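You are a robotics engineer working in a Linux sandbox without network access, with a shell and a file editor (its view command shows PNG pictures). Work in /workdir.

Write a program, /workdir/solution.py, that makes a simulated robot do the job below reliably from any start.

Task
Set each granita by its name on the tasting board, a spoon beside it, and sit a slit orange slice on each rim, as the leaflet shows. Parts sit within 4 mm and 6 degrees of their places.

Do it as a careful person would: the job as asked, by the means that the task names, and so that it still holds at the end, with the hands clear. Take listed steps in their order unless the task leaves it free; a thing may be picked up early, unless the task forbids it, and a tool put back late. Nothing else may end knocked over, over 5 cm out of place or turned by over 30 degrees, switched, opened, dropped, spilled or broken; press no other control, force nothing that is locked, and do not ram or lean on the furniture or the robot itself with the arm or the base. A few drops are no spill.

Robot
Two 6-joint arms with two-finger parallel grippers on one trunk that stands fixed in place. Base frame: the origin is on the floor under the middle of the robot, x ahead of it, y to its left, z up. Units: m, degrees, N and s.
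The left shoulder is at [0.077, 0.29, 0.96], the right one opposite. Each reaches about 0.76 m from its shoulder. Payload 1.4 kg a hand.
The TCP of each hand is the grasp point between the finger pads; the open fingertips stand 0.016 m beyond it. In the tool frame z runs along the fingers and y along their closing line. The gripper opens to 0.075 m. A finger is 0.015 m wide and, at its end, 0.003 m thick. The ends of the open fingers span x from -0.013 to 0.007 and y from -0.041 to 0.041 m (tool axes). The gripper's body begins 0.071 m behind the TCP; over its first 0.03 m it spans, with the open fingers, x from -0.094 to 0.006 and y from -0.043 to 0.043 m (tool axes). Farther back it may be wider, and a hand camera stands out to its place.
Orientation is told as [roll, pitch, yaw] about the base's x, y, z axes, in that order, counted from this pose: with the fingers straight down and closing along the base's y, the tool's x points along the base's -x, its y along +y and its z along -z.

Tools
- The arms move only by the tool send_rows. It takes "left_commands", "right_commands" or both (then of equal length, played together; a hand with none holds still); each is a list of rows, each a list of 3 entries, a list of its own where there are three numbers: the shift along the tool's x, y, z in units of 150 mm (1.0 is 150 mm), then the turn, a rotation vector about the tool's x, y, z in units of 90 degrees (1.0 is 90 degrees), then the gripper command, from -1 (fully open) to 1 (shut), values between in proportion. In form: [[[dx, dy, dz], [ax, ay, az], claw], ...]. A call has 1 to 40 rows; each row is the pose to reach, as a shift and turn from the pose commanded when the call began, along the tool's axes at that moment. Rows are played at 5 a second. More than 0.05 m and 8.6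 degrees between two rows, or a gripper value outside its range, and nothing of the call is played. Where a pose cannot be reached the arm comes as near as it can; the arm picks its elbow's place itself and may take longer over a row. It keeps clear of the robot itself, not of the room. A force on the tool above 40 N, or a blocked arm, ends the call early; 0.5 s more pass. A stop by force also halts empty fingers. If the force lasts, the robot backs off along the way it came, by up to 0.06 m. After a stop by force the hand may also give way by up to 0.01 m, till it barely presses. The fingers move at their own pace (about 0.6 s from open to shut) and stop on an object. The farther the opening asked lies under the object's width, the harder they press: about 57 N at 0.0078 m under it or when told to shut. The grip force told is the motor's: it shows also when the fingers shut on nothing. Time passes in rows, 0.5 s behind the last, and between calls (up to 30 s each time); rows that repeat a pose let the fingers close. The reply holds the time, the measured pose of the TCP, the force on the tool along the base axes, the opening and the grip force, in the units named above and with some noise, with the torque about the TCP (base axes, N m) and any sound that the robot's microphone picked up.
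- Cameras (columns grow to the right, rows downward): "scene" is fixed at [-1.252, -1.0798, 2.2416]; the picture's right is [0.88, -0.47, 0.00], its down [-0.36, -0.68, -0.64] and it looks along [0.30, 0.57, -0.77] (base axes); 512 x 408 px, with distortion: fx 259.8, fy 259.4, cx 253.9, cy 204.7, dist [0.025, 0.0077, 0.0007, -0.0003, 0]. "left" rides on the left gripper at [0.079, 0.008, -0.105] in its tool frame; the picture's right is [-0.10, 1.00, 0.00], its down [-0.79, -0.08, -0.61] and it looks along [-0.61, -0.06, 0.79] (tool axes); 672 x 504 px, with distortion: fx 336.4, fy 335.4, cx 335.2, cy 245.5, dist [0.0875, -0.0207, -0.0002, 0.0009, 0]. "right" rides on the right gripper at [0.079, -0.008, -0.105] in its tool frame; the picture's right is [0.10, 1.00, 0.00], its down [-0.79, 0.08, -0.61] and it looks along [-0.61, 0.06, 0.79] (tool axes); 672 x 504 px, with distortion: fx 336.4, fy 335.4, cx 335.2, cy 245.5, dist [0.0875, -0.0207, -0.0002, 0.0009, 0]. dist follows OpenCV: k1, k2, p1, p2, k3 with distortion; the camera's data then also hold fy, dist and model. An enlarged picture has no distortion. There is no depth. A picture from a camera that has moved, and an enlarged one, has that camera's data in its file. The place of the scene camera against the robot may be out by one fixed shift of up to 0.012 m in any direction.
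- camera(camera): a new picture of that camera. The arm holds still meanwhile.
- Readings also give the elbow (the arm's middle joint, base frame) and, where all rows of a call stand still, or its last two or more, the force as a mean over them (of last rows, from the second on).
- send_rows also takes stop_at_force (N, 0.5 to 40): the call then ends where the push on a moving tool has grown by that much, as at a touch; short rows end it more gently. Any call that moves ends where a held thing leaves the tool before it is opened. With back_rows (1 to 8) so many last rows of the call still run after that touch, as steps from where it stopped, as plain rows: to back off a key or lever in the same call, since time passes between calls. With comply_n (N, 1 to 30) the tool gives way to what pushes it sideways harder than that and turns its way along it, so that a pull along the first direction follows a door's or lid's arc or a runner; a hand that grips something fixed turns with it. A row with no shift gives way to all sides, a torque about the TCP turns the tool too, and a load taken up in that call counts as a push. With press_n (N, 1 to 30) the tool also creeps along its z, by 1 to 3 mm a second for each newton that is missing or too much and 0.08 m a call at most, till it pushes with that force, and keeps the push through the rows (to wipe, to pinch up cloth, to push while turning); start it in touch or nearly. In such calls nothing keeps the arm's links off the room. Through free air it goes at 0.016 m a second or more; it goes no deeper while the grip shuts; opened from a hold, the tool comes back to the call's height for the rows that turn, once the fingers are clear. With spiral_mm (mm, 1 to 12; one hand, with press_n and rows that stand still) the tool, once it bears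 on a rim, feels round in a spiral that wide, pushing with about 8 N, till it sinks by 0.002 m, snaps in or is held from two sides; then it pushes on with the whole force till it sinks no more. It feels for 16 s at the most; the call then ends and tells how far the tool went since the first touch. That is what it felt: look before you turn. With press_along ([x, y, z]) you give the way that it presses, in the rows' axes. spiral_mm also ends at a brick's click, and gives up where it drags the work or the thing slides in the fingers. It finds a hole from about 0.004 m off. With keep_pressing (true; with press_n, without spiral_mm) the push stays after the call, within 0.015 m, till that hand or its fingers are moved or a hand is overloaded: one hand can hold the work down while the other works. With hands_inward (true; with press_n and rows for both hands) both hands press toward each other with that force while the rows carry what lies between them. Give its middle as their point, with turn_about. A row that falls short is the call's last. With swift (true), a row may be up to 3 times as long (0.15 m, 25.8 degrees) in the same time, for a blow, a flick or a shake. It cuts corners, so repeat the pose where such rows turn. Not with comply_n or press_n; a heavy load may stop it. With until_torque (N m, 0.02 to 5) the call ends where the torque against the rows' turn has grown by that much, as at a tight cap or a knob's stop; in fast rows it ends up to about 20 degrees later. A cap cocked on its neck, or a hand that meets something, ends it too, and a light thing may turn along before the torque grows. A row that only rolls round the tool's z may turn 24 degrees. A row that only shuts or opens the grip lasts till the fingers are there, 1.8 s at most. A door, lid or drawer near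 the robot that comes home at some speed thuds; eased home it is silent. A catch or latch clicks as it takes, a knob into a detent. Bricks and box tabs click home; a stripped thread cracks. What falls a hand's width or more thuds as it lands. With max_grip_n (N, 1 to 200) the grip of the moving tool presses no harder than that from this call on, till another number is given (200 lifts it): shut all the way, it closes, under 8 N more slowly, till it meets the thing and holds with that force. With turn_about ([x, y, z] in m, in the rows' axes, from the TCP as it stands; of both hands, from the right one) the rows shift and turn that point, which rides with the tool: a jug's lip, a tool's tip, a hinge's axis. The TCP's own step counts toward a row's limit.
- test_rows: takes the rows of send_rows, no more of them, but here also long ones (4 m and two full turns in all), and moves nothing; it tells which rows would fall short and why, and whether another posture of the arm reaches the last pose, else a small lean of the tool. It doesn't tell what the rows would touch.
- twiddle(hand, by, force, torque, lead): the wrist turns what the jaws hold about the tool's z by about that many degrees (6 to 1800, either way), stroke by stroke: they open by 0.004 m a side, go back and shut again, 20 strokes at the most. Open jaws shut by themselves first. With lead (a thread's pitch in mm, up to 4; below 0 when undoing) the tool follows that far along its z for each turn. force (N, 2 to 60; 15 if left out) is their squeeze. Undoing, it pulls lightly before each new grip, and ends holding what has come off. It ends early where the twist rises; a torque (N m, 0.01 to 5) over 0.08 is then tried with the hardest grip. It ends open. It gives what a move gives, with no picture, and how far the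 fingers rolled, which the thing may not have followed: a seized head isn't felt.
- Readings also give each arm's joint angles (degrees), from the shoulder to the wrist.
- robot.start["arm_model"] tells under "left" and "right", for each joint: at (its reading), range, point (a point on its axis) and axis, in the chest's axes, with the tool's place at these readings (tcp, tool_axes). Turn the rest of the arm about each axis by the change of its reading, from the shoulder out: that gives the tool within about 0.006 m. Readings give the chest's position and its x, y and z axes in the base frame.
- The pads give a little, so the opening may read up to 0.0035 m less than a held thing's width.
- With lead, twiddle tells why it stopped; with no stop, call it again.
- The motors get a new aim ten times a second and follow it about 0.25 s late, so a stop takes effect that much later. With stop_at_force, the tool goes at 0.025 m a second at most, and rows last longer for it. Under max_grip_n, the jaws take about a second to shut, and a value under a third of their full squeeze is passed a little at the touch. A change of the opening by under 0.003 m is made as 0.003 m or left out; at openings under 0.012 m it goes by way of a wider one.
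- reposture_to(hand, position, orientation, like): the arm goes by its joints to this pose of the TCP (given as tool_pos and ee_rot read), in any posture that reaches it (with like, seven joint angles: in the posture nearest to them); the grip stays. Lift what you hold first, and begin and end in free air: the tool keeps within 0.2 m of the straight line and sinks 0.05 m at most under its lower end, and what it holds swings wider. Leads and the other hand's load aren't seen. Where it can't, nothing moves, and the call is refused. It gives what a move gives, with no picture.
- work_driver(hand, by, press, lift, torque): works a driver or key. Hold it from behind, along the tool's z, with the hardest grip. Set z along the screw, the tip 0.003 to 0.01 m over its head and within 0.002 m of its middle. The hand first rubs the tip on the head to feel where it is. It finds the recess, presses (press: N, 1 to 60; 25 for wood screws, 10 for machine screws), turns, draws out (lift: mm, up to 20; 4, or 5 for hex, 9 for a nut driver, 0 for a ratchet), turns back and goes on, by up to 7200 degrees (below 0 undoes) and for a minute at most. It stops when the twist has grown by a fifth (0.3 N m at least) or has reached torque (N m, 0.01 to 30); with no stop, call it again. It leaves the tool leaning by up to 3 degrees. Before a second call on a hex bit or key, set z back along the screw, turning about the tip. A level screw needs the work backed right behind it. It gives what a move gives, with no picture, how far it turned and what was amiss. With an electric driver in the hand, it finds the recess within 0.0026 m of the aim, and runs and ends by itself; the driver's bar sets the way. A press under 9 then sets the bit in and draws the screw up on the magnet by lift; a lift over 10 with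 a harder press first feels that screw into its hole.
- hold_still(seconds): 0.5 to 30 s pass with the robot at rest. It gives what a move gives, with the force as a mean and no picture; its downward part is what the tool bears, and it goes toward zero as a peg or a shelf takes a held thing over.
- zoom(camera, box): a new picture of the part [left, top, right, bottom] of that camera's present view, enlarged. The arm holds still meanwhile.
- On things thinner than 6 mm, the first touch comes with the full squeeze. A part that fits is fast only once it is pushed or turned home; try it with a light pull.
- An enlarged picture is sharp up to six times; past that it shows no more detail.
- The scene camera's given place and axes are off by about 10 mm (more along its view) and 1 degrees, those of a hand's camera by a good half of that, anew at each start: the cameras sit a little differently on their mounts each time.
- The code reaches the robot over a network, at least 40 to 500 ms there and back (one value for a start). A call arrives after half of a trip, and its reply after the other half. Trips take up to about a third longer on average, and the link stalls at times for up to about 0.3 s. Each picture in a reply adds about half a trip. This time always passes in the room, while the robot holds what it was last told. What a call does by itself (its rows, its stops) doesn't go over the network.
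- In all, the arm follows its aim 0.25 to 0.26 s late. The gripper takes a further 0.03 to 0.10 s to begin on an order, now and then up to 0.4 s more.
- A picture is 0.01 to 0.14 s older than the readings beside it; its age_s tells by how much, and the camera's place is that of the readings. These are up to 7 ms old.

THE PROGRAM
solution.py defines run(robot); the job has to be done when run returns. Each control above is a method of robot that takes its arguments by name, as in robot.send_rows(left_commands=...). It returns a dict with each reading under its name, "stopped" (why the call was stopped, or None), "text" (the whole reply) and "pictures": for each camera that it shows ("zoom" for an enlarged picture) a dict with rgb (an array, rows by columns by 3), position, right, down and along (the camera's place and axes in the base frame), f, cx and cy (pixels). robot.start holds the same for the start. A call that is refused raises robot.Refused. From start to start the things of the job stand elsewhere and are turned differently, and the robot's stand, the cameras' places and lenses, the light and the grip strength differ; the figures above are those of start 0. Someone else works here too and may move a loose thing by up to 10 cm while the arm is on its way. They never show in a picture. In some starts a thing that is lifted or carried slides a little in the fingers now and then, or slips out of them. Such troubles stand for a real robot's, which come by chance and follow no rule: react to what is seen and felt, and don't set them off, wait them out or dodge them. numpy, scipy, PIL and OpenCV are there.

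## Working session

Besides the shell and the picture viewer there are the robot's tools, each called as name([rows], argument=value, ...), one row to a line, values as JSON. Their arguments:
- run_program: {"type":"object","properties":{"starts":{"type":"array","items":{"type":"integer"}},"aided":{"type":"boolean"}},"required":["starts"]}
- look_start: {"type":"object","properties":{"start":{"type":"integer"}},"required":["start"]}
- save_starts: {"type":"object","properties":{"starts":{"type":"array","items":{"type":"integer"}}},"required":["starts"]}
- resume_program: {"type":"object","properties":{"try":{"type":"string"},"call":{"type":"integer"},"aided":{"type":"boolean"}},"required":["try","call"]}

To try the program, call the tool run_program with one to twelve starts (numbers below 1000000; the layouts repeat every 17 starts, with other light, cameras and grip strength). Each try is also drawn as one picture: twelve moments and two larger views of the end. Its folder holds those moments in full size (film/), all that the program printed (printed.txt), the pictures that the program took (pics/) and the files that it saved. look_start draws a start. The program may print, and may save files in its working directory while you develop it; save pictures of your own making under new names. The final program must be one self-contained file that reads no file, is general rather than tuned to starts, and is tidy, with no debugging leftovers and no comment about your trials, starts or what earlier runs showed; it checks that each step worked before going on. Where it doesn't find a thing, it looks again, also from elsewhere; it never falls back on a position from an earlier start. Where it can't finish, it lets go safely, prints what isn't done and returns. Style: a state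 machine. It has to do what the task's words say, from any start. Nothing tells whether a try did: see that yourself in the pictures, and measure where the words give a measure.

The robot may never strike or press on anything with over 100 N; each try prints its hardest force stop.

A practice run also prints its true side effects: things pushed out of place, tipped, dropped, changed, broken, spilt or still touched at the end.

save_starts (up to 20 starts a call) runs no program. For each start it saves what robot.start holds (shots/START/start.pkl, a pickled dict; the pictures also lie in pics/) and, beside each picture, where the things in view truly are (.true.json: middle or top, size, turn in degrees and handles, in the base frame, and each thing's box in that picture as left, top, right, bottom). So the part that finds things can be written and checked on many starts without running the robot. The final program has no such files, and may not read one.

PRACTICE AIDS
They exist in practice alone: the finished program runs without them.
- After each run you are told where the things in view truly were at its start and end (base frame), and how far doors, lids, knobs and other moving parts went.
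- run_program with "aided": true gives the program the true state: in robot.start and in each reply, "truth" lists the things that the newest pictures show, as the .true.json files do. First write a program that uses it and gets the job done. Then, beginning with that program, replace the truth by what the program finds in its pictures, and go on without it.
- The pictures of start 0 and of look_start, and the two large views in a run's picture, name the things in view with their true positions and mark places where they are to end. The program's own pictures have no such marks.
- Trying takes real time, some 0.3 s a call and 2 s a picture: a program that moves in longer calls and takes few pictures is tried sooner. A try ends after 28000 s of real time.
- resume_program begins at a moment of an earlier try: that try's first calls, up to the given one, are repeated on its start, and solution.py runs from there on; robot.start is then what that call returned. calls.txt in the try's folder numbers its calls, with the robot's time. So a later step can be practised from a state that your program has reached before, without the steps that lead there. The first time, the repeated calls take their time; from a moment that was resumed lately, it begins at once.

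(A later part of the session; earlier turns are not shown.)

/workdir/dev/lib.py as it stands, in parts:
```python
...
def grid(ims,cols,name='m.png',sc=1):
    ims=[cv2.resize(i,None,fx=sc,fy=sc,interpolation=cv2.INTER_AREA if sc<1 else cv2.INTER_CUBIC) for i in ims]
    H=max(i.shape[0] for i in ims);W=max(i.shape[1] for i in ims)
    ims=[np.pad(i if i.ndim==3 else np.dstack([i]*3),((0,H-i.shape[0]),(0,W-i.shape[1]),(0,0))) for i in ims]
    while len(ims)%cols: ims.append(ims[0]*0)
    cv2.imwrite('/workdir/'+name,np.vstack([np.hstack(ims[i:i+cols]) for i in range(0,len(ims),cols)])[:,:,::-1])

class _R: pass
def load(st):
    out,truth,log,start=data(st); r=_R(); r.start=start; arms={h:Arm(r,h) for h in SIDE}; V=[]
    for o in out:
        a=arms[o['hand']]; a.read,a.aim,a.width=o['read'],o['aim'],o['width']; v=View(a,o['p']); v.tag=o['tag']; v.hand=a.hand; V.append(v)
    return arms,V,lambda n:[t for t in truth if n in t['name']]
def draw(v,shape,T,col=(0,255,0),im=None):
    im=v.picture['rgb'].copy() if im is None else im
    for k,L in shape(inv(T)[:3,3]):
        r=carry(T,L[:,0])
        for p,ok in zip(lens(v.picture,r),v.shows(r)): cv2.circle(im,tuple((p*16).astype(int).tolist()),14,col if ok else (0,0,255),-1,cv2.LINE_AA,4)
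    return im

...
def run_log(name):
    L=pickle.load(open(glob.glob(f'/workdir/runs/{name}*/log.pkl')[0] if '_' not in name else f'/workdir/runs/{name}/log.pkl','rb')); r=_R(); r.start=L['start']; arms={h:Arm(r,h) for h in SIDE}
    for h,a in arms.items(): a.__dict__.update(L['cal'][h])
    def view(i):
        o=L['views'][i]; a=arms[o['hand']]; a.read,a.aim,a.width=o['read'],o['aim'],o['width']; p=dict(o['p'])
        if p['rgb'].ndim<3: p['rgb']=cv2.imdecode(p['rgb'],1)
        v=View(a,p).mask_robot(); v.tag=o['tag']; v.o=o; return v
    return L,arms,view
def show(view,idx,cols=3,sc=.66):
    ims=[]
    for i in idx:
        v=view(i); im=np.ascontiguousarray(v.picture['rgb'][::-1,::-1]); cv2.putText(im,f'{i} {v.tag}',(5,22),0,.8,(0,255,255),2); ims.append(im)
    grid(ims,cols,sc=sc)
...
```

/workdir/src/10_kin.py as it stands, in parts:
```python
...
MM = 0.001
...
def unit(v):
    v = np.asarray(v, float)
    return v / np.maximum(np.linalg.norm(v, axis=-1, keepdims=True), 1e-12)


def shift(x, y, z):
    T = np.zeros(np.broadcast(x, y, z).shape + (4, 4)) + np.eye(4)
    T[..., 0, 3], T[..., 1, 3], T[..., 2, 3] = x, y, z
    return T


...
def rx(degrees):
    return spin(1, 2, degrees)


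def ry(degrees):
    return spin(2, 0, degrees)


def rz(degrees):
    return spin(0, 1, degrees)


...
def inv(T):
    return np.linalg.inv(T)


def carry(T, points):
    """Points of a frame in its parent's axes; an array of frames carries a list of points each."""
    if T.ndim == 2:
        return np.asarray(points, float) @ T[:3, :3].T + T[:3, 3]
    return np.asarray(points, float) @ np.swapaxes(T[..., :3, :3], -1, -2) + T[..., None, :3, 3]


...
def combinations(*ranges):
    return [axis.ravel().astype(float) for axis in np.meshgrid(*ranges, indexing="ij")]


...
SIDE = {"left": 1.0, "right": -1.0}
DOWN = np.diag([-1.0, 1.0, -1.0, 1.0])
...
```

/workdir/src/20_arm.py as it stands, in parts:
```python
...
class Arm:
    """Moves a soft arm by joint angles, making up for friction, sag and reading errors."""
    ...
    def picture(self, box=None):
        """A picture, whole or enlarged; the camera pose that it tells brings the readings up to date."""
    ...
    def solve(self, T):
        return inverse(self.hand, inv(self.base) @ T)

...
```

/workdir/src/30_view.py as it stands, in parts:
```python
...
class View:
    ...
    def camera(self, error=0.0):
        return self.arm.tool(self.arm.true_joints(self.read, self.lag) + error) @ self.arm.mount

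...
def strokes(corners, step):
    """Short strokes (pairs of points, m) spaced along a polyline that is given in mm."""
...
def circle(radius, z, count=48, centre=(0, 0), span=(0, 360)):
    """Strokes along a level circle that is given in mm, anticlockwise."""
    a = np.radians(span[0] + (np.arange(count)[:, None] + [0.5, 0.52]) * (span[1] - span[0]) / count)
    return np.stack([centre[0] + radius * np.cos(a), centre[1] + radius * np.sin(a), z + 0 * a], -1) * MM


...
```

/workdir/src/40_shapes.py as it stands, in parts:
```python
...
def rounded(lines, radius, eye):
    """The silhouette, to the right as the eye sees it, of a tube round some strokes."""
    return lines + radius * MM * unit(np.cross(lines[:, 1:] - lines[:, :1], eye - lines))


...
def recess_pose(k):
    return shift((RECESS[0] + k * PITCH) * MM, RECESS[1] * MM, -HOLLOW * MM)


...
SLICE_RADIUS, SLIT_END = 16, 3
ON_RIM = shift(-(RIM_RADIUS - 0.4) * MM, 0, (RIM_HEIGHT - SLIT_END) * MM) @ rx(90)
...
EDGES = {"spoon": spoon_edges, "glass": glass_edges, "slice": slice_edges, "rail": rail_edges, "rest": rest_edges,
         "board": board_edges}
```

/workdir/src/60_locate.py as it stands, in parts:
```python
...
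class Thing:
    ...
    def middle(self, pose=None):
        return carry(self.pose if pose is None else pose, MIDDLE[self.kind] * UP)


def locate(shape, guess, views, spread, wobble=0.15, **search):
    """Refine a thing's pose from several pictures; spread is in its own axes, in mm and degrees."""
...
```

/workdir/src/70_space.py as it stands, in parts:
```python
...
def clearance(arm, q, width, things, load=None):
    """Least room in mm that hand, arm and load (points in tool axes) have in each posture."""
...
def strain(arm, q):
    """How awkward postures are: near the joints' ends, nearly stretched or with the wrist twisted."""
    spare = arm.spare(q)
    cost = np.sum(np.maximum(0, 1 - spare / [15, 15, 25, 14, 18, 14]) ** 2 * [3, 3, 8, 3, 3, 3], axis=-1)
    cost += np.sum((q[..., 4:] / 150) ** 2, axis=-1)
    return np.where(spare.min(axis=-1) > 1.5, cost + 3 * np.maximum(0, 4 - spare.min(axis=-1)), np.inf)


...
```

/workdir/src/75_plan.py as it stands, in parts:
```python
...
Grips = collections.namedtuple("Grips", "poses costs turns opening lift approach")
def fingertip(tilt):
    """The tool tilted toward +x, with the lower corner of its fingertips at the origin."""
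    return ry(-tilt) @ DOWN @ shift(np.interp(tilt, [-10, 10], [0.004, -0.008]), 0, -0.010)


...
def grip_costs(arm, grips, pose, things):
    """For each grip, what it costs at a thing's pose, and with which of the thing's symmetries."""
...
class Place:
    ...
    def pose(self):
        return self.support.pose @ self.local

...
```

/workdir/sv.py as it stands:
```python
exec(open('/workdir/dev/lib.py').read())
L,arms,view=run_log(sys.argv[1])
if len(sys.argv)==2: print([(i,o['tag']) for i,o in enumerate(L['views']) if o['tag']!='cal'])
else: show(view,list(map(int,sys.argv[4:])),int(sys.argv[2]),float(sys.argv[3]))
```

View /workdir/m.png

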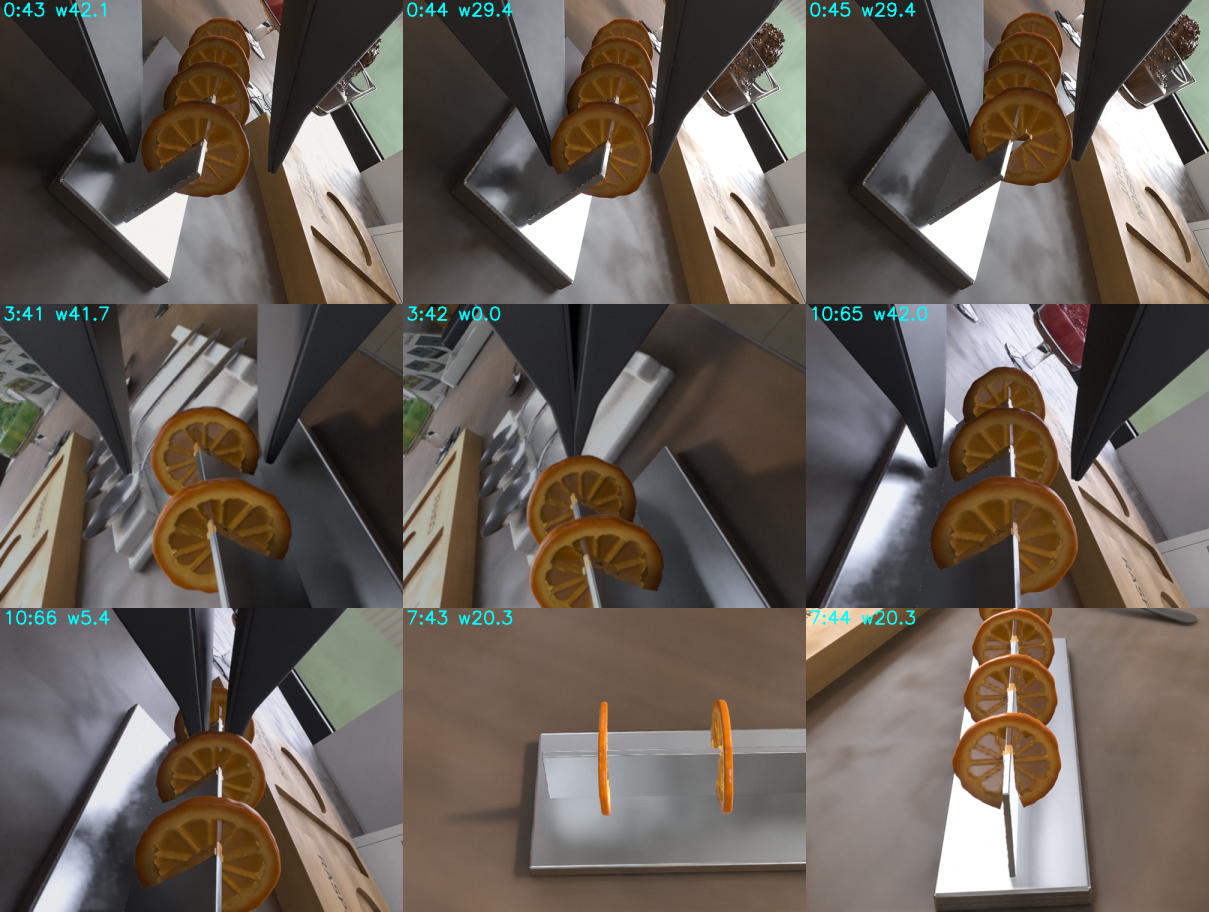

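```bash
cd /workdir && cat > dev/f2.py <<'E'
exec(open('dev/lib.py').read())
LAY=pickle.load(open('dev/layouts.pkl','rb'))
for st in range(17):
    r=_R(); r.start=pickle.load(open(f'shots/{st}/start.pkl','rb')); arms=[Arm(r,h) for h in SIDE]; B=LAY[st][0][1]
    gl=[Thing('glass',B@recess_pose(k)) for k in range(4)]; obs=gl+[Thing('board',B),Thing('robot',np.eye(4))]; o=[]
    for g in gl:
        s=''
        for a in arms:
            h,t=combinations(range(0,100,2),range(0,91,5))
            T=g.pose@rz(h)@shift(-.037,0,.0925)@ry(-t)@DOWN@shift(-.003,0,-.004); q=a.solve(T); c=np.maximum(strain(a,q),strain(a,a.solve(shift(0,0,.028)@T))); ok=c<5
            ok[ok]=clearance(a,q[ok],.012,obs)>0 if ok.any() else []
            f='%d/%d'%(h[ok].min(),t[ok][h[ok].argmin()]) if ok.any() else '-'
            h,t=combinations(range(0,70,2),range(45,91,5))
            T=g.pose@rz(h)@shift(-.037,0,.088)@rz(90)@fingertip(t); q=a.solve(T); ok=strain(a,q)<5
            ok[ok]=clearance(a,q[ok],.012,obs)>0 if ok.any() else []
            p='%d-%d'%(h[ok].min(),h[ok].max()) if ok.any() else '-'
            s+=f' {a.hand[0]}:{f},{p}'
        o.append(s.ljust(29))
    print('%2d'%st,'|'.join(o))
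E
python3 dev/f2.py
```

```text
 0  l:6/85,0-52 r:74/85,0-68    | l:16/70,0-40 r:50/90,0-68   | l:22/70,0-10 r:38/85,0-68   | l:-,- r:28/75,0-68          
 1  l:40/85,0-68 r:88/85,0-68   | l:32/80,0-68 r:36/0,0-68    | l:26/75,0-56 r:26/0,0-68    | l:26/75,0-40 r:12/0,0-68    
 2  l:6/85,0-54 r:80/85,6-68    | l:6/70,0-44 r:54/90,0-68    | l:16/70,0-24 r:42/85,0-68   | l:30/80,- r:30/80,0-68      
 3  l:8/85,0-48 r:78/85,6-68    | l:22/70,0-24 r:56/85,0-68   | l:32/85,- r:40/85,0-68      | l:-,- r:30/80,0-68          
 4  l:6/85,0-52 r:74/85,0-68    | l:16/70,0-40 r:50/90,0-68   | l:22/70,0-10 r:38/85,0-68   | l:-,- r:30/70,0-68          
 5  l:0/90,0-44 r:60/90,0-68    | l:16/70,0-26 r:44/85,0-68   | l:30/80,- r:32/85,0-68      | l:-,- r:24/70,0-68          
 6  l:6/85,0-54 r:82/85,8-68    | l:16/70,0-42 r:56/90,0-68   | l:18/70,0-18 r:42/85,0-68   | l:32/85,- r:32/75,0-68      
 7  l:10/85,0-56 r:88/85,16-68  | l:16/70,0-44 r:60/90,0-68   | l:18/70,0-22 r:44/85,0-68   | l:32/80,- r:32/85,0-68      
 8  l:6/85,0-50 r:74/85,0-68    | l:16/70,0-38 r:50/90,0-68   | l:24/70,0-6 r:38/85,0-68    | l:-,- r:30/70,0-68          
 9  l:6/85,0-54 r:80/90,8-68    | l:16/70,0-42 r:56/85,0-68   | l:16/70,0-22 r:42/85,0-68   | l:30/80,- r:30/80,0-68      
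10  l:18/90,0-62 r:-,-          | l:22/70,0-48 r:86/85,18-68  | l:26/70,0-26 r:62/85,0-68   | l:32/85,- r:44/85,0-68      
11  l:16/90,0-60 r:-,-          | l:22/70,0-48 r:82/85,12-68  | l:26/70,0-26 r:58/85,0-68   | l:32/85,- r:42/85,0-68      
12  l:8/80,0-54 r:80/85,8-68    | l:16/70,0-44 r:56/85,0-68   | l:16/70,0-24 r:42/85,0-68   | l:30/80,- r:32/70,0-68      
13  l:8/80,0-56 r:84/85,12-68   | l:16/70,0-44 r:58/85,0-68   | l:16/70,0-24 r:42/85,0-68   | l:30/80,- r:32/80,0-68      
14  l:0/85,0-44 r:60/90,0-68    | l:16/70,0-30 r:44/85,0-68   | l:26/75,- r:32/85,0-68      | l:-,- r:24/70,0-68          
15  l:18/90,0-60 r:-,-          | l:24/70,0-48 r:82/85,10-68  | l:26/75,0-24 r:58/85,0-68   | l:36/85,- r:42/85,0-68      
16  l:8/80,0-54 r:82/85,10-68   | l:16/70,0-44 r:58/85,0-68   | l:16/70,0-22 r:42/85,0-68   | l:30/80,- r:32/75,0-68      
```

```bash
cd /workdir && cat > dev/f3.py <<'E'
exec(open('dev/lib.py').read())
LAY=pickle.load(open('dev/layouts.pkl','rb'))
tilt=np.arange(-20,76,4.)
G=Grips(rx(-90)@shift(-.002,0,.0065)@fingertip(tilt),0*tilt,ry(np.array([0,180])),.012,.026,.02)
for st in range(17):
    r=_R(); r.start=pickle.load(open(f'shots/{st}/start.pkl','rb')); arms=[Arm(r,h) for h in SIDE]; T=[Thing(*t) for t in LAY[st]]; B=T[0].pose
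    gl=[Thing('glass',B@recess_pose(k)) for k in range(4)]; obs=gl+[t for t in T if t.kind in('board','rail','rest')]+[Thing('robot',np.eye(4))]; o=[]
    sl=sorted([t for t in T if t.kind=='slice'],key=lambda t:carry(inv(B),t.middle())[0])
    A=np.array([[grip_costs(a,G,s.pose,obs)[0] for a in arms] for s in sl])
    for g in gl:
        hs=np.arange(0,121,5); E=np.array([[grip_costs(a,G,g.pose@rz(h)@ON_RIM,obs)[0] for a in arms] for h in hs])
        s=''
        for i in range(len(sl)):
            ok=((A[i]<7)&(E<7)).any(axis=2)
            s+=' %3d%s'%(hs[ok.any(1)][0],'lr'[ok[ok.any(1)][0].argmax()]) if ok.any() else '   --'
        o.append(s)
    print('%2d'%st,' |'.join(o),' maxtilt',[[int(tilt[a<7].max()) if (a<7).any() else None for a in s] for s in A[[0,-1]]])
E
python3 dev/f3.py
```

```text
 0   15l  15l  15l  15l |  15l  15l  15l  15l |  30l  30l  30l  30l |  30r  30r  30r  30r  maxtilt [[64, 64], [64, 64]]
 1    0r   0r   0r   0r |   0r   0r   0r   0r |   0r   0r   0r   0r |   0r   0r   0r   0r  maxtilt [[64, 56], [64, 60]]
 2   15l  15l  15l  15l |  10l  10l  10l  10l |  20l  20l  20l  20l |  35r  35r  35r  35r  maxtilt [[64, 64], [64, 64]]
 3   20l  20l  20l  20l |  25l  25l  25l  25l |  50r  50r  50r  50r |  40r  40r  40r  40r  maxtilt [[64, 64], [64, 64]]
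 4   15l  15l  15l  15l |  15l  15l  15l  15l |  30l  30l  30l  30l |  35r  35r  35r  35r  maxtilt [[64, 64], [64, 64]]
 5   15l  15l  15l  15l |  20l  20l  20l  20l |  40r  40r  40r  40r |  25r  25r  25r  25r  maxtilt [[64, 64], [64, 64]]
 6   15l  15l  15l  15l |  15l  15l  15l  15l |  25l  25l  25l  25l |  35r  35r  35r  35r  maxtilt [[64, 64], [64, 64]]
 7   20l  20l  20l  20l |  15l  15l  15l  15l |  25l  25l  25l  25l |  40r  40r  40r  40r  maxtilt [[64, 64], [64, 64]]
 8   15l  15l  15l  15l |  15l  15l  15l  15l |  30l  30l  30l  30l |   --   --  35r  35r  maxtilt [[64, None], [64, 64]]
 9   15l  15l  15l  15l |  10l  10l  10l  10l |  20l  20l  20l  20l |  35r  35r  35r  35r  maxtilt [[64, 64], [64, 64]]
10   30l  30l  30l  30l |  30l  30l  30l  30l |  30l  30l  30l  30l |   --   --  55r  55r  maxtilt [[64, None], [64, 64]]
11   30l  30l  30l  30l |  25l  25l  25l  25l |  30l  30l  30l  30l |  55r  55r  55r  55r  maxtilt [[64, 64], [64, 64]]
12   15l  15l  15l  15l |  15l  15l  15l  15l |  20l  20l  20l  20l |  35r  35r  35r  35r  maxtilt [[64, 64], [64, 64]]
13   15l  15l  15l  15l |  15l  15l  15l  15l |  20l  20l  20l  20l |  35r  35r  35r  35r  maxtilt [[64, 64], [64, 64]]
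14   10l  10l  10l  10l |  15l  15l  15l  15l |  40r  40r  40r  40r |  25r  25r  25r  25r  maxtilt [[64, 64], [64, 64]]
15   30l  30l  30l  30l |  30l  30l  30l  30l |  35l  35l  35l  35l |  55r  55r  55r  55r  maxtilt [[64, 64], [64, 64]]
16   15l  15l  15l  15l |  15l  15l  15l  15l |  20l  20l  20l  20l |  35r  35r  35r  35r  maxtilt [[64, 64], [64, 64]]
```

```bash
cd /workdir && sed -n 566,795p runs/014_start17/log.txt | grep -v "~ pick\|~ let_go\|find\|check glass\|transfer\|choose" | sed 's/ \+/ /g; s/yaw[-0-9.]* //; s/ y-\?[0-9]* t/ t/' | cut -c1-150 | head -105
```

```text
 inspect spoon [212, 213] m0.84 s1.00 [-0.6 -0.5 0.2 -2.2 -0.1 -0.3] [-142.6 0.4 1.2] tilt1.0 | true [-143. -2. 0.] t2
[1178] check spoon
 ==> the passion fruit spoon DONE
 inspect glass [214, 215] m0.67 s0.98 [ 0.7 0.2 0.4 0.4 0.1 -0. ] [ 327.8 -154.9 35.3] tilt0.0 | true [ 329. -154. 35.] t0
[1184] pick glass the passion fruit glass right
 pick glass [216] m0.62 s0.64 [-0.6 -0.6 0.5 -0.2 0.3 -0. ] [ 328.1 -155.3 35.8] tilt0.3 | true [ 329. -154. 35.] t0
 grip w3.8 f28.9
 look_in_hand glass [217] m0.58 s0.85 [ 0.9 -2.2 -0. 0.2 -1.7 0. ] [ 329.9 -157.4 62. ] tilt1.6 | true [ 331. -154. 61.] t0
[1198] put glass
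 ~ put [-2.1 -3.2 -7.5] > [-0.3 0.8 -0.1] [0. 0.3 0.3] 3
 look_in_hand glass [218] m0.51 s0.82 [-0.4 -0.5 -0.3 -0.2 -0.6 0. ] [-198.2 17.1 63. ] tilt0.4 | true [-199. 16. 61.] t2
 put board [218] m0.82 s0.08 [-0.4 0.7 1.2 0.1 0.1 -0.1] 
 ~ seat [-2. -0.4 -5.8] > [-1.1 -0.4 -1.2] [-0.5 0.2 0.4] 4
 ~ seat [1.1 1.3 3.5] > [0.2 0.4 0.8] [-0.1 -0.3 0.1] 4
 ~ seat [2. 0. 6.] > [1. 0.2 0.4] [ 0.4 -1. 0.1] 2
 inspect glass [219, 220] m0.58 s0.96 [ 0.2 1.3 0.6 0.2 -0.2 -0. ] [-199.1 17.7 49.6] tilt0.3 | true [-199. 15. 49.] t0
 ==> the passion fruit glass DONE
 inspect glass [221, 222] m0.68 s1.00 [-0.9 -1. 2. -0.4 0.4 -0. ] [342.5 86.3 35.5] tilt0.1 | true [342. 87. 35.] t0
[1234] pick glass the mint glass right
 pick glass [223] m0.64 s0.79 [ 0.3 0.1 0.3 -0.1 -0. 0. ] [342.5 86.6 35.9] tilt0.1 | true [342. 87. 35.] t0
 grip w3.8 f28.8
 look_in_hand glass [224] m0.59 s0.86 [ 1.9 -2.4 0.1 -0.7 -0.6 0. ] [345.5 85.9 64.8] tilt0.7 | true [345. 88. 63.] t1
[1249] put glass
 ~ put [-0.4 -0.1 0.8] > [-0.4 -0.1 0.8] [-0.2 0. 0.1] 0
 look_in_hand glass [225] m0.46 s0.86 [-0.3 -0.4 -0.8 -0.5 1. -0. ] [33.8 18.2 63.3] tilt1.2 | true [33. 18. 63.] t1
!!! Setback('a glass is not seen in the fingers')
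[1251] recover glass
 look_in_hand glass [226] m0.49 s0.86 [-0.6 -0.3 -0.9 -0.5 1.1 0. ] [33.8 18. 63.1] tilt1.3 | true [33. 18. 63.] t1
!!! Setback('a glass is not seen in the fingers')
[1252] recover glass
[1259] take_stock glass
 inspect rail [241, 242] m0.74 s0.98 [-1.2 -0.2 -1.8 0.6 0.2 -0.1] [-163.4 -163.7 -0.4] tilt0.2 | true [-162. -166. -1.] t0
 known {'spoon': 4, 'glass': 4, 'rail': 1, 'rest': 1, 'slice': 4} cpu15
 inspect glass [243, 244] m0.69 s1.00 [-0.1 0.1 0.2 -0.1 -0.2 -0. ] [34.1 19.6 49.2] tilt0.1 | true [34. 18. 49.] t0
 ==> the mint glass DONE
 inspect glass [245, 246] m0.68 s1.00 [ 0.2 -0.6 1.3 0.8 0.2 -0. ] [-308.2 -32. 35.7] tilt0.4 | true [-309. -36. 35.] t0
[1309] pick glass the coffee glass right
 pick glass [247] m0.48 s0.57 [-0.6 -0.6 -0.2 0.1 0.1 -0. ] [-307.6 -31.6 35.4] tilt0.4 | true [-309. -36. 35.] t0
 grip w4.1 f27.9
 look_in_hand glass [248] m0.47 s0.75 [-0. 1.1 0.4 0.2 -2.8 0. ] [-305.3 -34.9 61.5] tilt2.4 | true [-306. -38. 60.] t2
!!! Setback('a glass is not seen in the fingers')
[1338] recover glass
 look_in_hand glass [249] m0.49 s0.75 [-0. 1.1 0.4 0.1 -2.8 -0. ] [-305.4 -34.9 61.7] tilt2.4 | true [-306. -38. 60.] t2
!!! Setback('a glass is not seen in the fingers')
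[1339] recover glass
[1349] take_stock glass
 known {'spoon': 4, 'glass': 4, 'rail': 1, 'rest': 1, 'slice': 4} cpu17
 inspect glass [264, 265] m0.68 s1.00 [-1.7 -1.5 1.2 0.2 0.6 -0. ] [-308.7 -33.7 35.5] tilt0.4 | true [-309. -37. 35.] t0
[1392] pick glass the coffee glass right
 pick glass [266] m0.51 s0.50 [-0.5 -1.6 -0.2 0. 0.1 -0. ] [-307.8 -32.3 35.3] tilt0.4 | true [-309. -37. 35.] t0
 grip w4.7 f29.0
 look_in_hand glass [267] m0.41 s0.75 [ 1.6 5.1 -0.4 3.6 -1. 0. ] [-308.9 -34.9 59.3] tilt4.4 | true [-307. -40. 57.] t5
!!! Setback('a glass is not seen in the fingers')
[1414] recover glass
 look_in_hand glass [268] m0.40 s0.75 [ 1.8 5.2 -0.3 2.8 -1. 0. ] [-309.4 -35.6 59.7] tilt3.5 | true [-307. -40. 57.] t5
!!! Setback('a glass is not seen in the fingers')
[1415] recover glass
[1423] take_stock glass
 inspect rail [283, 284] m0.74 s0.97 [-1.1 -1.2 -0.5 0.6 0.2 -0.1] [-162.6 -163.3 -0.3] tilt0.3 | true [-162. -166. -1.] t0
 known {'spoon': 4, 'glass': 4, 'rail': 1, 'rest': 1, 'slice': 4} cpu19
 inspect glass [285, 286] m0.68 s1.00 [-0.6 -0.1 3.7 -0.1 -0.3 -0. ] [-476. -5. 35.3] tilt0.4 | true [-473. -9. 35.] t0
[1465] pick glass the raspberry glass left
 pick glass [287] m0.80 s0.63 [-0.5 -0.8 0.1 0. 0.1 -0. ] [-475.1 -5.4 35.3] tilt0.5 | true [-473. -9. 35.] t0
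 grip w3.6 f29.0
 look_in_hand glass [288] m0.59 s0.79 [ 1.8 1.9 0.4 0.5 -1.5 0. ] [-476.5 -5. 61.4] tilt1.8 | true [-473. -8. 60.] t1
[1484] put glass
 ~ put [ 1.7 0.2 -1. ] > [-1. -0.3 -1.9] [ 0.1 0.3 -0.1] 5
 look_in_hand glass [289] m0.53 s0.77 [ 1.6 0.1 -0.9 1. 0.7 -0. ] [-80.1 19.8 60.6] tilt1.4 | true [-82. 16. 60.] t1
 put board [289] m0.57 s0.23 [0.9 2. 1.2 0.1 0. 0.1] 
 ~ seat [ 2.7 -0.3 3. ] > [ 0.1 -0.1 -0.5] [ 0.3 -0.1 0.2] 2
 ~ seat [-0.1 -1.4 1.5] > [-1.4 0.1 -0.2] [-0.2 0.1 0.3] 3
 ~ seat [3.4 0.1 2.6] > [ 1.4 -0.9 1.1] [-0.2 -0.2 -0.1] 1
 inspect glass [290, 291] m0.63 s1.00 [ 2.6 -0.3 0.8 -0.3 -0.6 -0. ] [-81.6 20. 49.8] tilt0.6 | true [-83. 16. 49.] t0
 ==> the raspberry glass DONE
 inspect glass [292, 293] m0.68 s1.00 [-2.2 -1.4 1.1 0.3 0.7 -0. ] [-311.4 -37.1 35.7] tilt0.4 | true [-311. -40. 35.] t0
[1525] pick glass the coffee glass right
 pick glass [294] m0.53 s0.61 [-0.7 -1.9 0.4 0.1 0. -0. ] [-310.2 -35.5 36.1] tilt0.5 | true [-311. -40. 35.] t0
 grip w3.8 f29.6
!!! Setback('the right arm was stopped: stopped in row 10 (right hand): the arm was blocked; the commanded pose is now the measured one')
[1537] recover glass
 look_in_hand glass [295] m0.56 s0.73 [-2.6 1.4 -2.3 0.7 -1.9 -0. ] [-306.1 -41. 53.7] tilt2.1 | true [-306. -44. 52.] t2
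[1539] put glass
 ~ put [3.5 1.2 3.9] > [0.8 0.9 0.8] [ 0.1 -0.1 -0. ] 1
 look_in_hand glass [296] m0.55 s0.72 [ 0.7 0.4 -0.7 0.3 -1.1 -0. ] [-311.1 -35.5 50.3] tilt1.5 | true [-311. -38. 50.] t1
 put board [296] m0.00 s0.00 [0. 0. 0. 0. 0. 0.] 
 ~ seat [-0.7 2.3 -2.6] > [ 0.3 0.4 -1.1] [ 0.3 0.3 -0.3] 3
 ~ seat [-0.9 0.1 -1.8] > [ 0.4 0.6 -0.9] [ 0.4 0.3 -0.3] 1
 ~ seat [-0.1 1. -1.1] > [-0.1 1. -1.1] [-0.1 -0. -0. ] 0
 inspect glass [297, 298] m0.68 s1.00 [-0.5 -1.1 0.3 -0.1 -0.2 -0. ] [-309.2 -34.8 36.3] tilt0.4 | true [-309. -38. 35.] t0
 ==> berth not done
 inspect glass [299, 300] m0.69 s1.00 [-0.2 0.1 0. -0. 0. -0. ] [-309.1 -35. 36.3] tilt0.4 | true [-309. -38. 35.] t0
[1574] pick glass the coffee glass right
 pick glass [301] m0.52 s0.51 [-0.6 -1.8 0.3 0. 0.1 -0. ] [-308. -33.4 36.6] tilt0.4 | true [-309. -38. 35.] t0
 grip w3.8 f28.9
 look_in_hand glass [302] m0.54 s0.73 [-1. 2. -1.3 0.6 -3.1 -0. ] [-304.7 -36.9 59.9] tilt3.6 | true [-306. -42. 58.] t2
[1598] put glass
 ~ put [-0.5 2.1 -3.9] > [ 0.1 0.9 -0.6] [ 0.1 -0.3 -0.1] 2
 look_in_hand glass [303] m0.48 s0.73 [-0.2 0.1 0. -0.1 -0.4 -0. ] [149.3 17.2 62.9] tilt0.7 | true [149. 18. 61.] t1
!!! Setback('a glass is not seen in the fingers')
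[1602] recover glass
 look_in_hand glass [304] m0.49 s0.73 [ 0.3 0.2 -0.4 -0.1 -1. -0. ] [149.2 17.1 62.4] tilt1.3 | true [149. 18. 61.] t1
!!! Setback('a glass is not seen in the fingers')
[1603] recover glass
[1614] take_stock glass
 inspect slice [319, 320] m0.69 s1.00 [ 2.7 -0.7 -2.2 -1.9 0.5 1.2] [-212.4 -151.1 11. ] tilt88.6 roll1.7 | true [-213. -152. 13.] t90
```

```bash
cd /workdir && cat >> dev/lib.py <<'E'
def fitview(L,view,f,k=0):
    v=view(f['views'][k]); v.free=np.unpackbits(f['free'][k])[:v.free.size].reshape(v.free.shape); return v
def overlay(L,view,idx,cols=2,sc=1):
    ims=[]
    for i in idx:
        v=view(i); im=None
        for f in L['fits']:
            if i in f['views']: v=fitview(L,view,f,f['views'].index(i)); im=draw(v,EDGES[f['kind']],inv(v.camera())@f['pose'],im=im)
        im=np.ascontiguousarray((v.picture['rgb'] if im is None else im)[::-1,::-1]); cv2.putText(im,f'{i} {v.tag}',(5,22),0,.8,(0,255,255),2); ims.append(im)
    grid(ims,cols,sc=sc); return ims
E
sed -i 's/else: show(view,/else: overlay(L,view,/' sv.py; python3 sv.py 014 2 1 225 249 243 244
```

```text
(no output)
```

View /workdir/m.png

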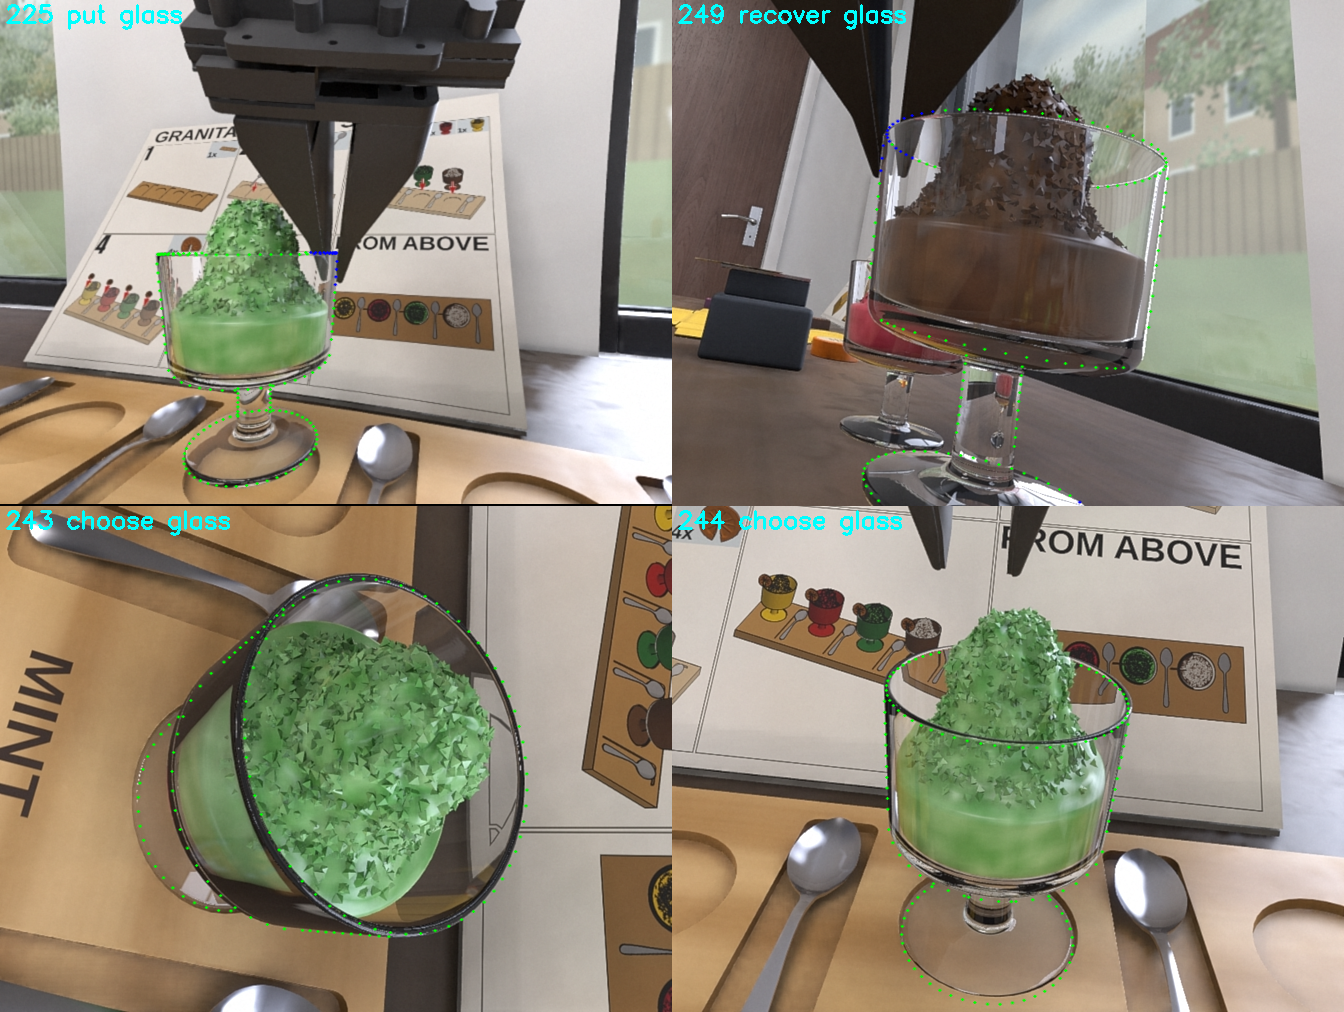

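```bash
cd /workdir && awk '/known/{f=1} f' runs/015_start7/log.txt | grep -v "~" | sed 's/ \+/ /g; s/ y-\?[0-9]* t/ t/' | head -11; python3 sv.py 015_start7 2 .9 43 44 45 48
```

```text
 known {'glass': 3, 'rail': 1, 'rest': 1, 'spoon': 4, 'slice': 4} cpu34
 inspect slice [36, 37] m0.61 s1.00 [ 0.6 -0.2 -0.6 -1. 0.8 1.1] [-190.3 -198.2 12.7] yaw-64.5 tilt89.3 roll0.5 | true [-190. -199. 13.] t90
 xrun slice [38] m0.51 s1.00 [-1. -0.7 1.1 0.1 -0.3 -0. ] [-191.7 -197.8 12. ] yaw-64.7 tilt89.5 roll0.5 | true [-190. -199. 13.] t90
 grip w2.0 f7.5
 xrun slice [41] m0.51 s0.52 [-0.2 -0.1 0.5 0. -0. -0. ] [-191.2 -198.7 18.8] yaw-64.4 tilt89.1 roll0.8 | true [-189. -199. 19.] t91
 inspect slice [43, 44] m0.45 s1.00 [ 0.4 1.2 0.3 2.1 -0.1 0.2] [-190.4 -198.7 13.9] yaw-64.5 tilt91.4 roll0.7 | true [-189. -199. 13.] t90
 inspect slice [43, 44, 45] m0.65 s1.00 [ 0.3 0.3 -0.4 2.4 -0.1 0.3] [-189.8 -198.3 13. ] yaw-64.5 tilt91.7 roll0.8 | true [-189. -199. 13.] t90
 inspect slice [46, 47] m0.45 s0.91 [ 1.4 1.1 -0.2 4. 0.6 1. ] [-157.7 -183.1 13.3] yaw-66.0 tilt93.1 roll0.4 | true [-157. -184. 13.] t90
 inspect slice [46, 47, 48] m0.71 s0.93 [1.2 1.1 0.4 2.6 1.1 1.2] [-158.3 -183.2 13.2] yaw-65.6 tilt91.7 roll0.6 | true [-157. -184. 13.] t90
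 xrun slice [49] m0.68 s1.00 [-0.4 -0.4 0.3 -0.1 -0.1 -0. ] [-158.8 -183. 12.8] yaw-65.6 tilt91.6 roll0.6 | true [-157. -184. 13.] t90
 grip w2.0 f7.9
```

View /workdir/m.png

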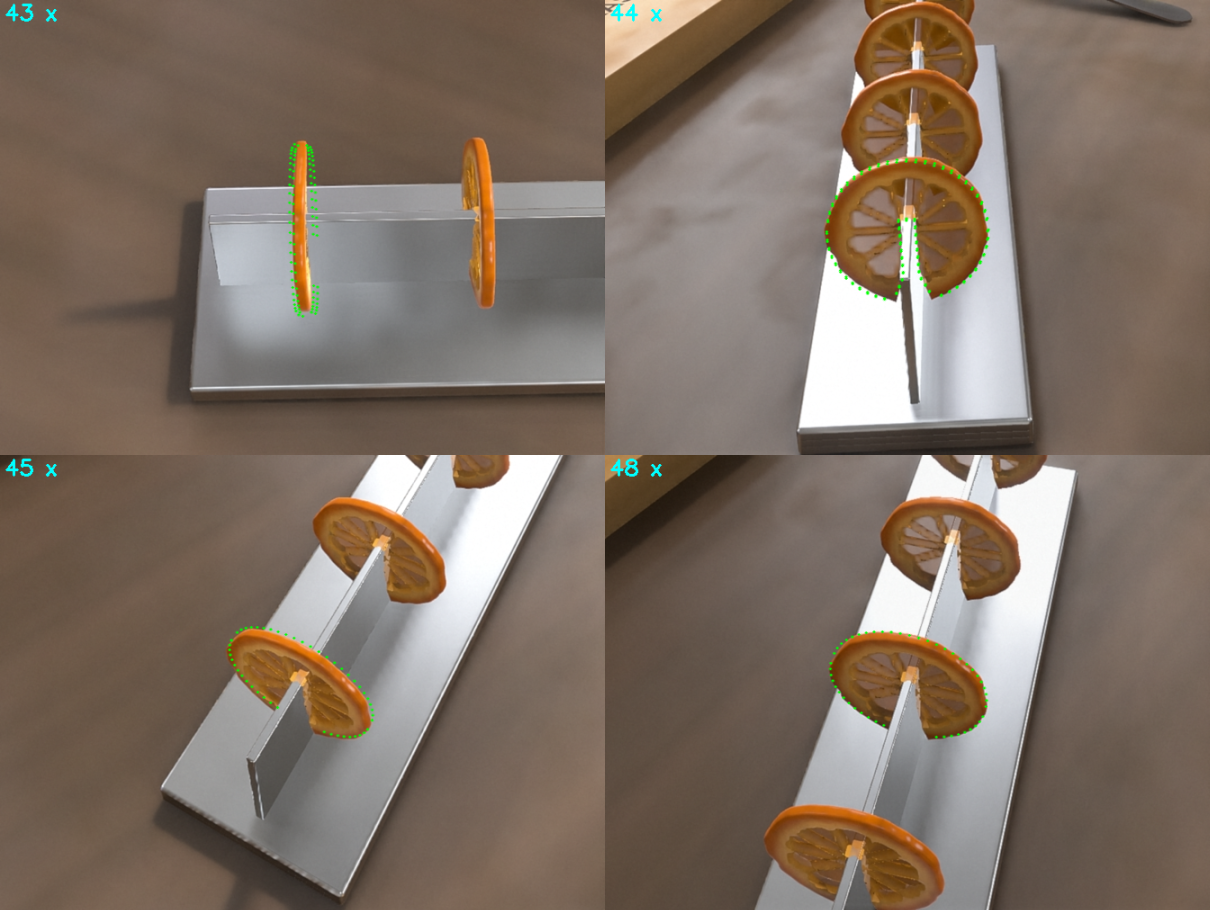

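```bash
cd /workdir && cat > dev/f4.py <<'E'
exec(open('dev/lib.py').read())
D=[]
for r in '678':
    L,arms,view=run_log('015_start'+r)
    D+=[(f,[fitview(L,view,f,k) for k in range(len(f['views']))]) for f in L['fits'] if f['kind']=='slice' and f['who']=='inspect' and len(f['views'])==2]
def mk(R,r,h):
    def shape(eye):
        lines = circle(R - r, 0, 48, span=(-72, 252))
        lines = rounded(lines if eye[2] > 0 else lines[:, ::-1], r, eye)
        lines[..., 2] += h * MM * np.sign(lines[:, :1, 2])
        if abs(unit(eye)[2]) > 0.7:
            half = np.array([(-3.7, -15.3, 0), (-1.6, -10.5, 0), (-1.6, SLIT_END, 0)])
            slit = strokes(np.vstack([half, half[::-1] * [-1, 1, 1]]), 1.8)
            lines = np.vstack([lines, slit if eye[2] > 0 else slit[:, ::-1]])
        return [("peel", lines)]
    return shape
for R,r,h in [(16,1,.5),(16,1,.2),(16,1,0),(15.7,1,.2),(15.4,1,.2),(15.7,.6,.6),(15.7,.6,.4),(15.7,1.2,0),(15.7,.8,.5)]:
    o=[]
    for f,V in D:
        P,fit=locate(mk(R,r,h),f['guess'],V,f['spread']); o.append((fit.match,(P[2,3]-.781)/MM,np.degrees(P[2,2]),np.degrees(P[2,0])))
    print(R,r,h,np.mean(o,0),np.std(o,0),np.min(o,0)[0])
E
python3 dev/f4.py
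```

```text
16 1 0.5 [0.53 3.41 2.25 1.63] [ 0.16 14.01 13.28  4.45] 0.0006628769637766024
16 1 0.2 [0.61 3.5  2.58 1.65] [ 0.16 13.9  13.11  4.46] 0.0006520348815160055
16 1 0 [0.62 3.68 2.54 1.59] [ 0.17 14.4  13.21  4.39] 0.0006639022163370226
15.7 1 0.2 [0.63 3.88 2.59 1.43] [ 0.17 13.83 13.17  4.46] 0.0007183881854735828
15.4 1 0.2 [0.6  4.2  2.63 0.89] [ 0.16 13.77 13.15  4.61] 0.0006592912446308942
15.7 0.6 0.6 [0.62 3.77 2.83 1.41] [ 0.17 13.84 13.06  4.49] 0.0006854702698719863
15.7 0.6 0.4 [0.63 3.96 2.75 1.34] [ 0.17 13.82 13.06  4.45] 0.0007703591976380317
15.7 1.2 0 [0.63 3.89 2.42 1.48] [ 0.17 13.84 13.21  4.45] 0.0007289091558149299
15.7 0.8 0.5 [0.62 3.82 2.86 1.46] [ 0.17 13.83 13.08  4.46] 0.0006263064819799135
```

```bash
cd /workdir && grep -h known runs/015_start{0,1,2,3,4,5,6,7,8,10}/log.txt | tr -d "' "; grep "find \(slice\|rail\)\|inspect" runs/015_start4/log.txt | sed 's/ \+/ /g; s/ y-\?[0-9]* t/ t/' | head -20; grep "find glass\|inspect glass" runs/015_start7/log.txt | sed 's/ \+/ /g'; awk '/known/{f=1} f' runs/015_start8/log.txt | sed 's/ \+/ /g; s/ y-\?[0-9]* t/ t/' | sed -n 13,27p
```

```text
known{glass:4,rail:1,rest:1,spoon:4,slice:4}cpu33
known{glass:3,rail:1,rest:1,spoon:4,slice:4}cpu30
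known{glass:4,rail:1,rest:1,spoon:4,slice:4}cpu36
known{glass:4,rail:1,rest:1,spoon:4,slice:4}cpu34
known{glass:4,rail:1,rest:1,spoon:4,slice:2}cpu36
known{glass:4,rail:1,rest:1,spoon:4,slice:4}cpu34
known{glass:4,rail:1,rest:1,spoon:4,slice:4}cpu35
known{glass:3,rail:1,rest:1,spoon:4,slice:4}cpu34
known{glass:4,rail:1,rest:1,spoon:4,slice:3}cpu38
known{glass:4,rail:1,rest:1,spoon:4,slice:4}cpu34
 find rail 0.68 [-127.2 -172.8 -0.4] yaw174.9 tilt0.1 | true [-127. -173. -1.] t0
 find rail 0.56 [653.6 -4.8 -1.7] yaw89.9 tilt0.2 | true [-127. -173. -1.] t0
 find rail 0.54 [675.1 -4.7 -1.8] yaw90.4 tilt0.4 | true [-127. -173. -1.] t0
 find slice 0.44 [ -71.5 -175.1 8.5] yaw-95.5 tilt89.9 roll0.1 | true [ -72. -178. 13.] t90
 inspect slice [36, 37] m0.61 s1.00 [ 4.2 3.8 -1.3 -0.8 1.3 -0.1] [ -70.6 -179.4 12.3] yaw-94.2 tilt89.1 roll0.0 | true [ -72. -178. 13.] t90
 find slice 0.46 [ -71.5 -176.3 10. ] yaw-95.6 tilt90.0 roll0.0 | true [ -72. -178. 13.] t90
 find slice 0.42 [-180.2 -169. 11.3] yaw-94.5 tilt86.7 roll0.1 | true [-180. -168. 13.] t90
 inspect slice [38, 39] m0.65 s1.00 [-0.8 2.3 -1.5 3.4 -0.8 0. ] [-178.5 -168.3 13.5] yaw-95.3 tilt90.1 roll0.2 | true [-180. -168. 13.] t90
 inspect slice [40, 41] m0.60 s1.00 [-1.6 -0.4 3.1 -1.1 -0.2 0.5] [ -73.6 -177.5 12. ] yaw-94.4 tilt88.0 roll0.5 | true [ -72. -178. 13.] t90
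 inspect slice [47, 48] m0.61 s1.00 [-0.3 0.6 2.4 -0.4 -0.5 0. ] [ -71.3 -178. 12.5] yaw85.1 tilt91.6 roll-0.5 | true [ -70. -178. 13.] t90
 inspect slice [49, 50] m0.67 s1.00 [ 0.5 0.1 2.1 -2.8 0.3 0.1] [-180.6 -168.6 13.6] yaw-95.0 tilt87.3 roll0.2 | true [-179. -168. 13.] t90
 inspect slice [56, 57] m0.63 s1.00 [-0.1 -0.6 0.2 -0.4 -0.5 -0.2] [-180.5 -168.7 13. ] yaw84.5 tilt92.3 roll-0.4 | true [-179. -168. 13.] t90
 find glass passion fruit 0.60 [ 310.9 -121.2 34.2] yaw89.2 tilt0.7 | true [ 309. -122. 35.] y-11 t0
 find glass raspberry 0.48 [-367.7 115.7 35.8] yaw89.2 tilt0.5 | true [-366. 114. 35.] y104 t0
 find glass coffee 0.46 [-342.3 -53.8 35.1] yaw89.2 tilt0.4 | true [-340. -56. 35.] y-137 t0
 find glass 0.21 [606.1 -56. 37.1] yaw89.2 tilt0.4 | true [ 309. -122. 35.] y-11 t0
 find glass 0.17 [ 42.3 -191.4 46. ] yaw89.2 tilt1.7 | true [ 309. -122. 35.] y-11 t0
 find glass 0.15 [180.7 84.2 44.3] yaw89.2 tilt4.4 | true [346. 122. 35.] y-56 t0
 inspect slice [62, 63] m0.62 s1.00 [ 0.6 0.9 -1.9 -0.3 0. -0.1] [-119. -190.2 13.7] yaw-127.7 tilt86.5 roll-1.5 | true [-117.4 -191. 13. ] t90
 inspect slice [64, 65] m0.49 s0.91 [ 0.2 0.7 -2.1 4.4 -4.7 1.5] [-203.6 -121.3 12.1] yaw-131.4 tilt94.4 roll1.8 | true [-204.2 -123.5 13. ] t90
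 inspect slice [64, 65, 66] m0.64 s0.93 [ 0.3 0.2 -1.6 0.2 -2.5 0.9] [-204.1 -121.1 11.5] yaw-129.1 tilt90.1 roll1.4 | true [-204.2 -123.5 13. ] t90
 ~ xrun [-1.4 -0.5 -1.6] > [-1.4 -0.5 -1.6] [0.1 0.5 0. ] 0
 xrun slice [67] m0.61 s1.00 [ 0.2 0.1 -0. 0.1 0. 0. ] [-204.2 -121.2 11.6] yaw-129.1 tilt90.2 roll1.4 | true [-204.2 -123.5 13. ] t90
 ~ xrun [-0.8 -1.5 0. ] > [-0.3 -0.3 -0.3] [ 0.5 -0.2 -0.2] 2
 ~ xrun [-0.4 -1.7 -1.9] > [ 0.3 -0.6 -0.4] [-0.1 0.1 -0.3] 2
 grip w2.9 f2.5
 ~ xrun [-0.1 0.8 -2.8] > [-0.2 0.6 -2.4] [-0. 0.3 0. ] 1
 xrun slice [70] m0.59 s0.54 [-0.1 -0.2 -0.1 0.1 -0.2 -0. ] [-204.5 -121.3 16.9] yaw-129.3 tilt90.4 roll1.6 | true [-203.2 -124.5 19. ] t90
 ~ let_go [ 0.3 0.5 -0. ] > [ 0.3 0.5 -0. ] [-0. -0.1 0. ] 0
 ~ let_go [-1.8 0.1 -2.4] > [ 0.3 -0.2 -0.6] [-0.1 0. -0. ] 1
 inspect slice [71, 72] m0.56 s1.00 [-0.1 0.9 0.1 3.5 -2. 0.7] [-176.4 -142.9 11.9] yaw-129.3 tilt90.6 roll1.2 | true [-175.6 -146. 13. ] t90
 ~ xrun [-0.1 -0.4 -1. ] > [-0.1 -0.4 -1. ] [-0.1 -0. 0.1] 0
 xrun slice [73] m0.65 s1.00 [ 0.5 -0.4 -0.6 0. -0. -0. ] [-176.3 -143.7 11.5] yaw-129.3 tilt90.6 roll1.2 | true [-175.6 -146. 13. ] t90
```

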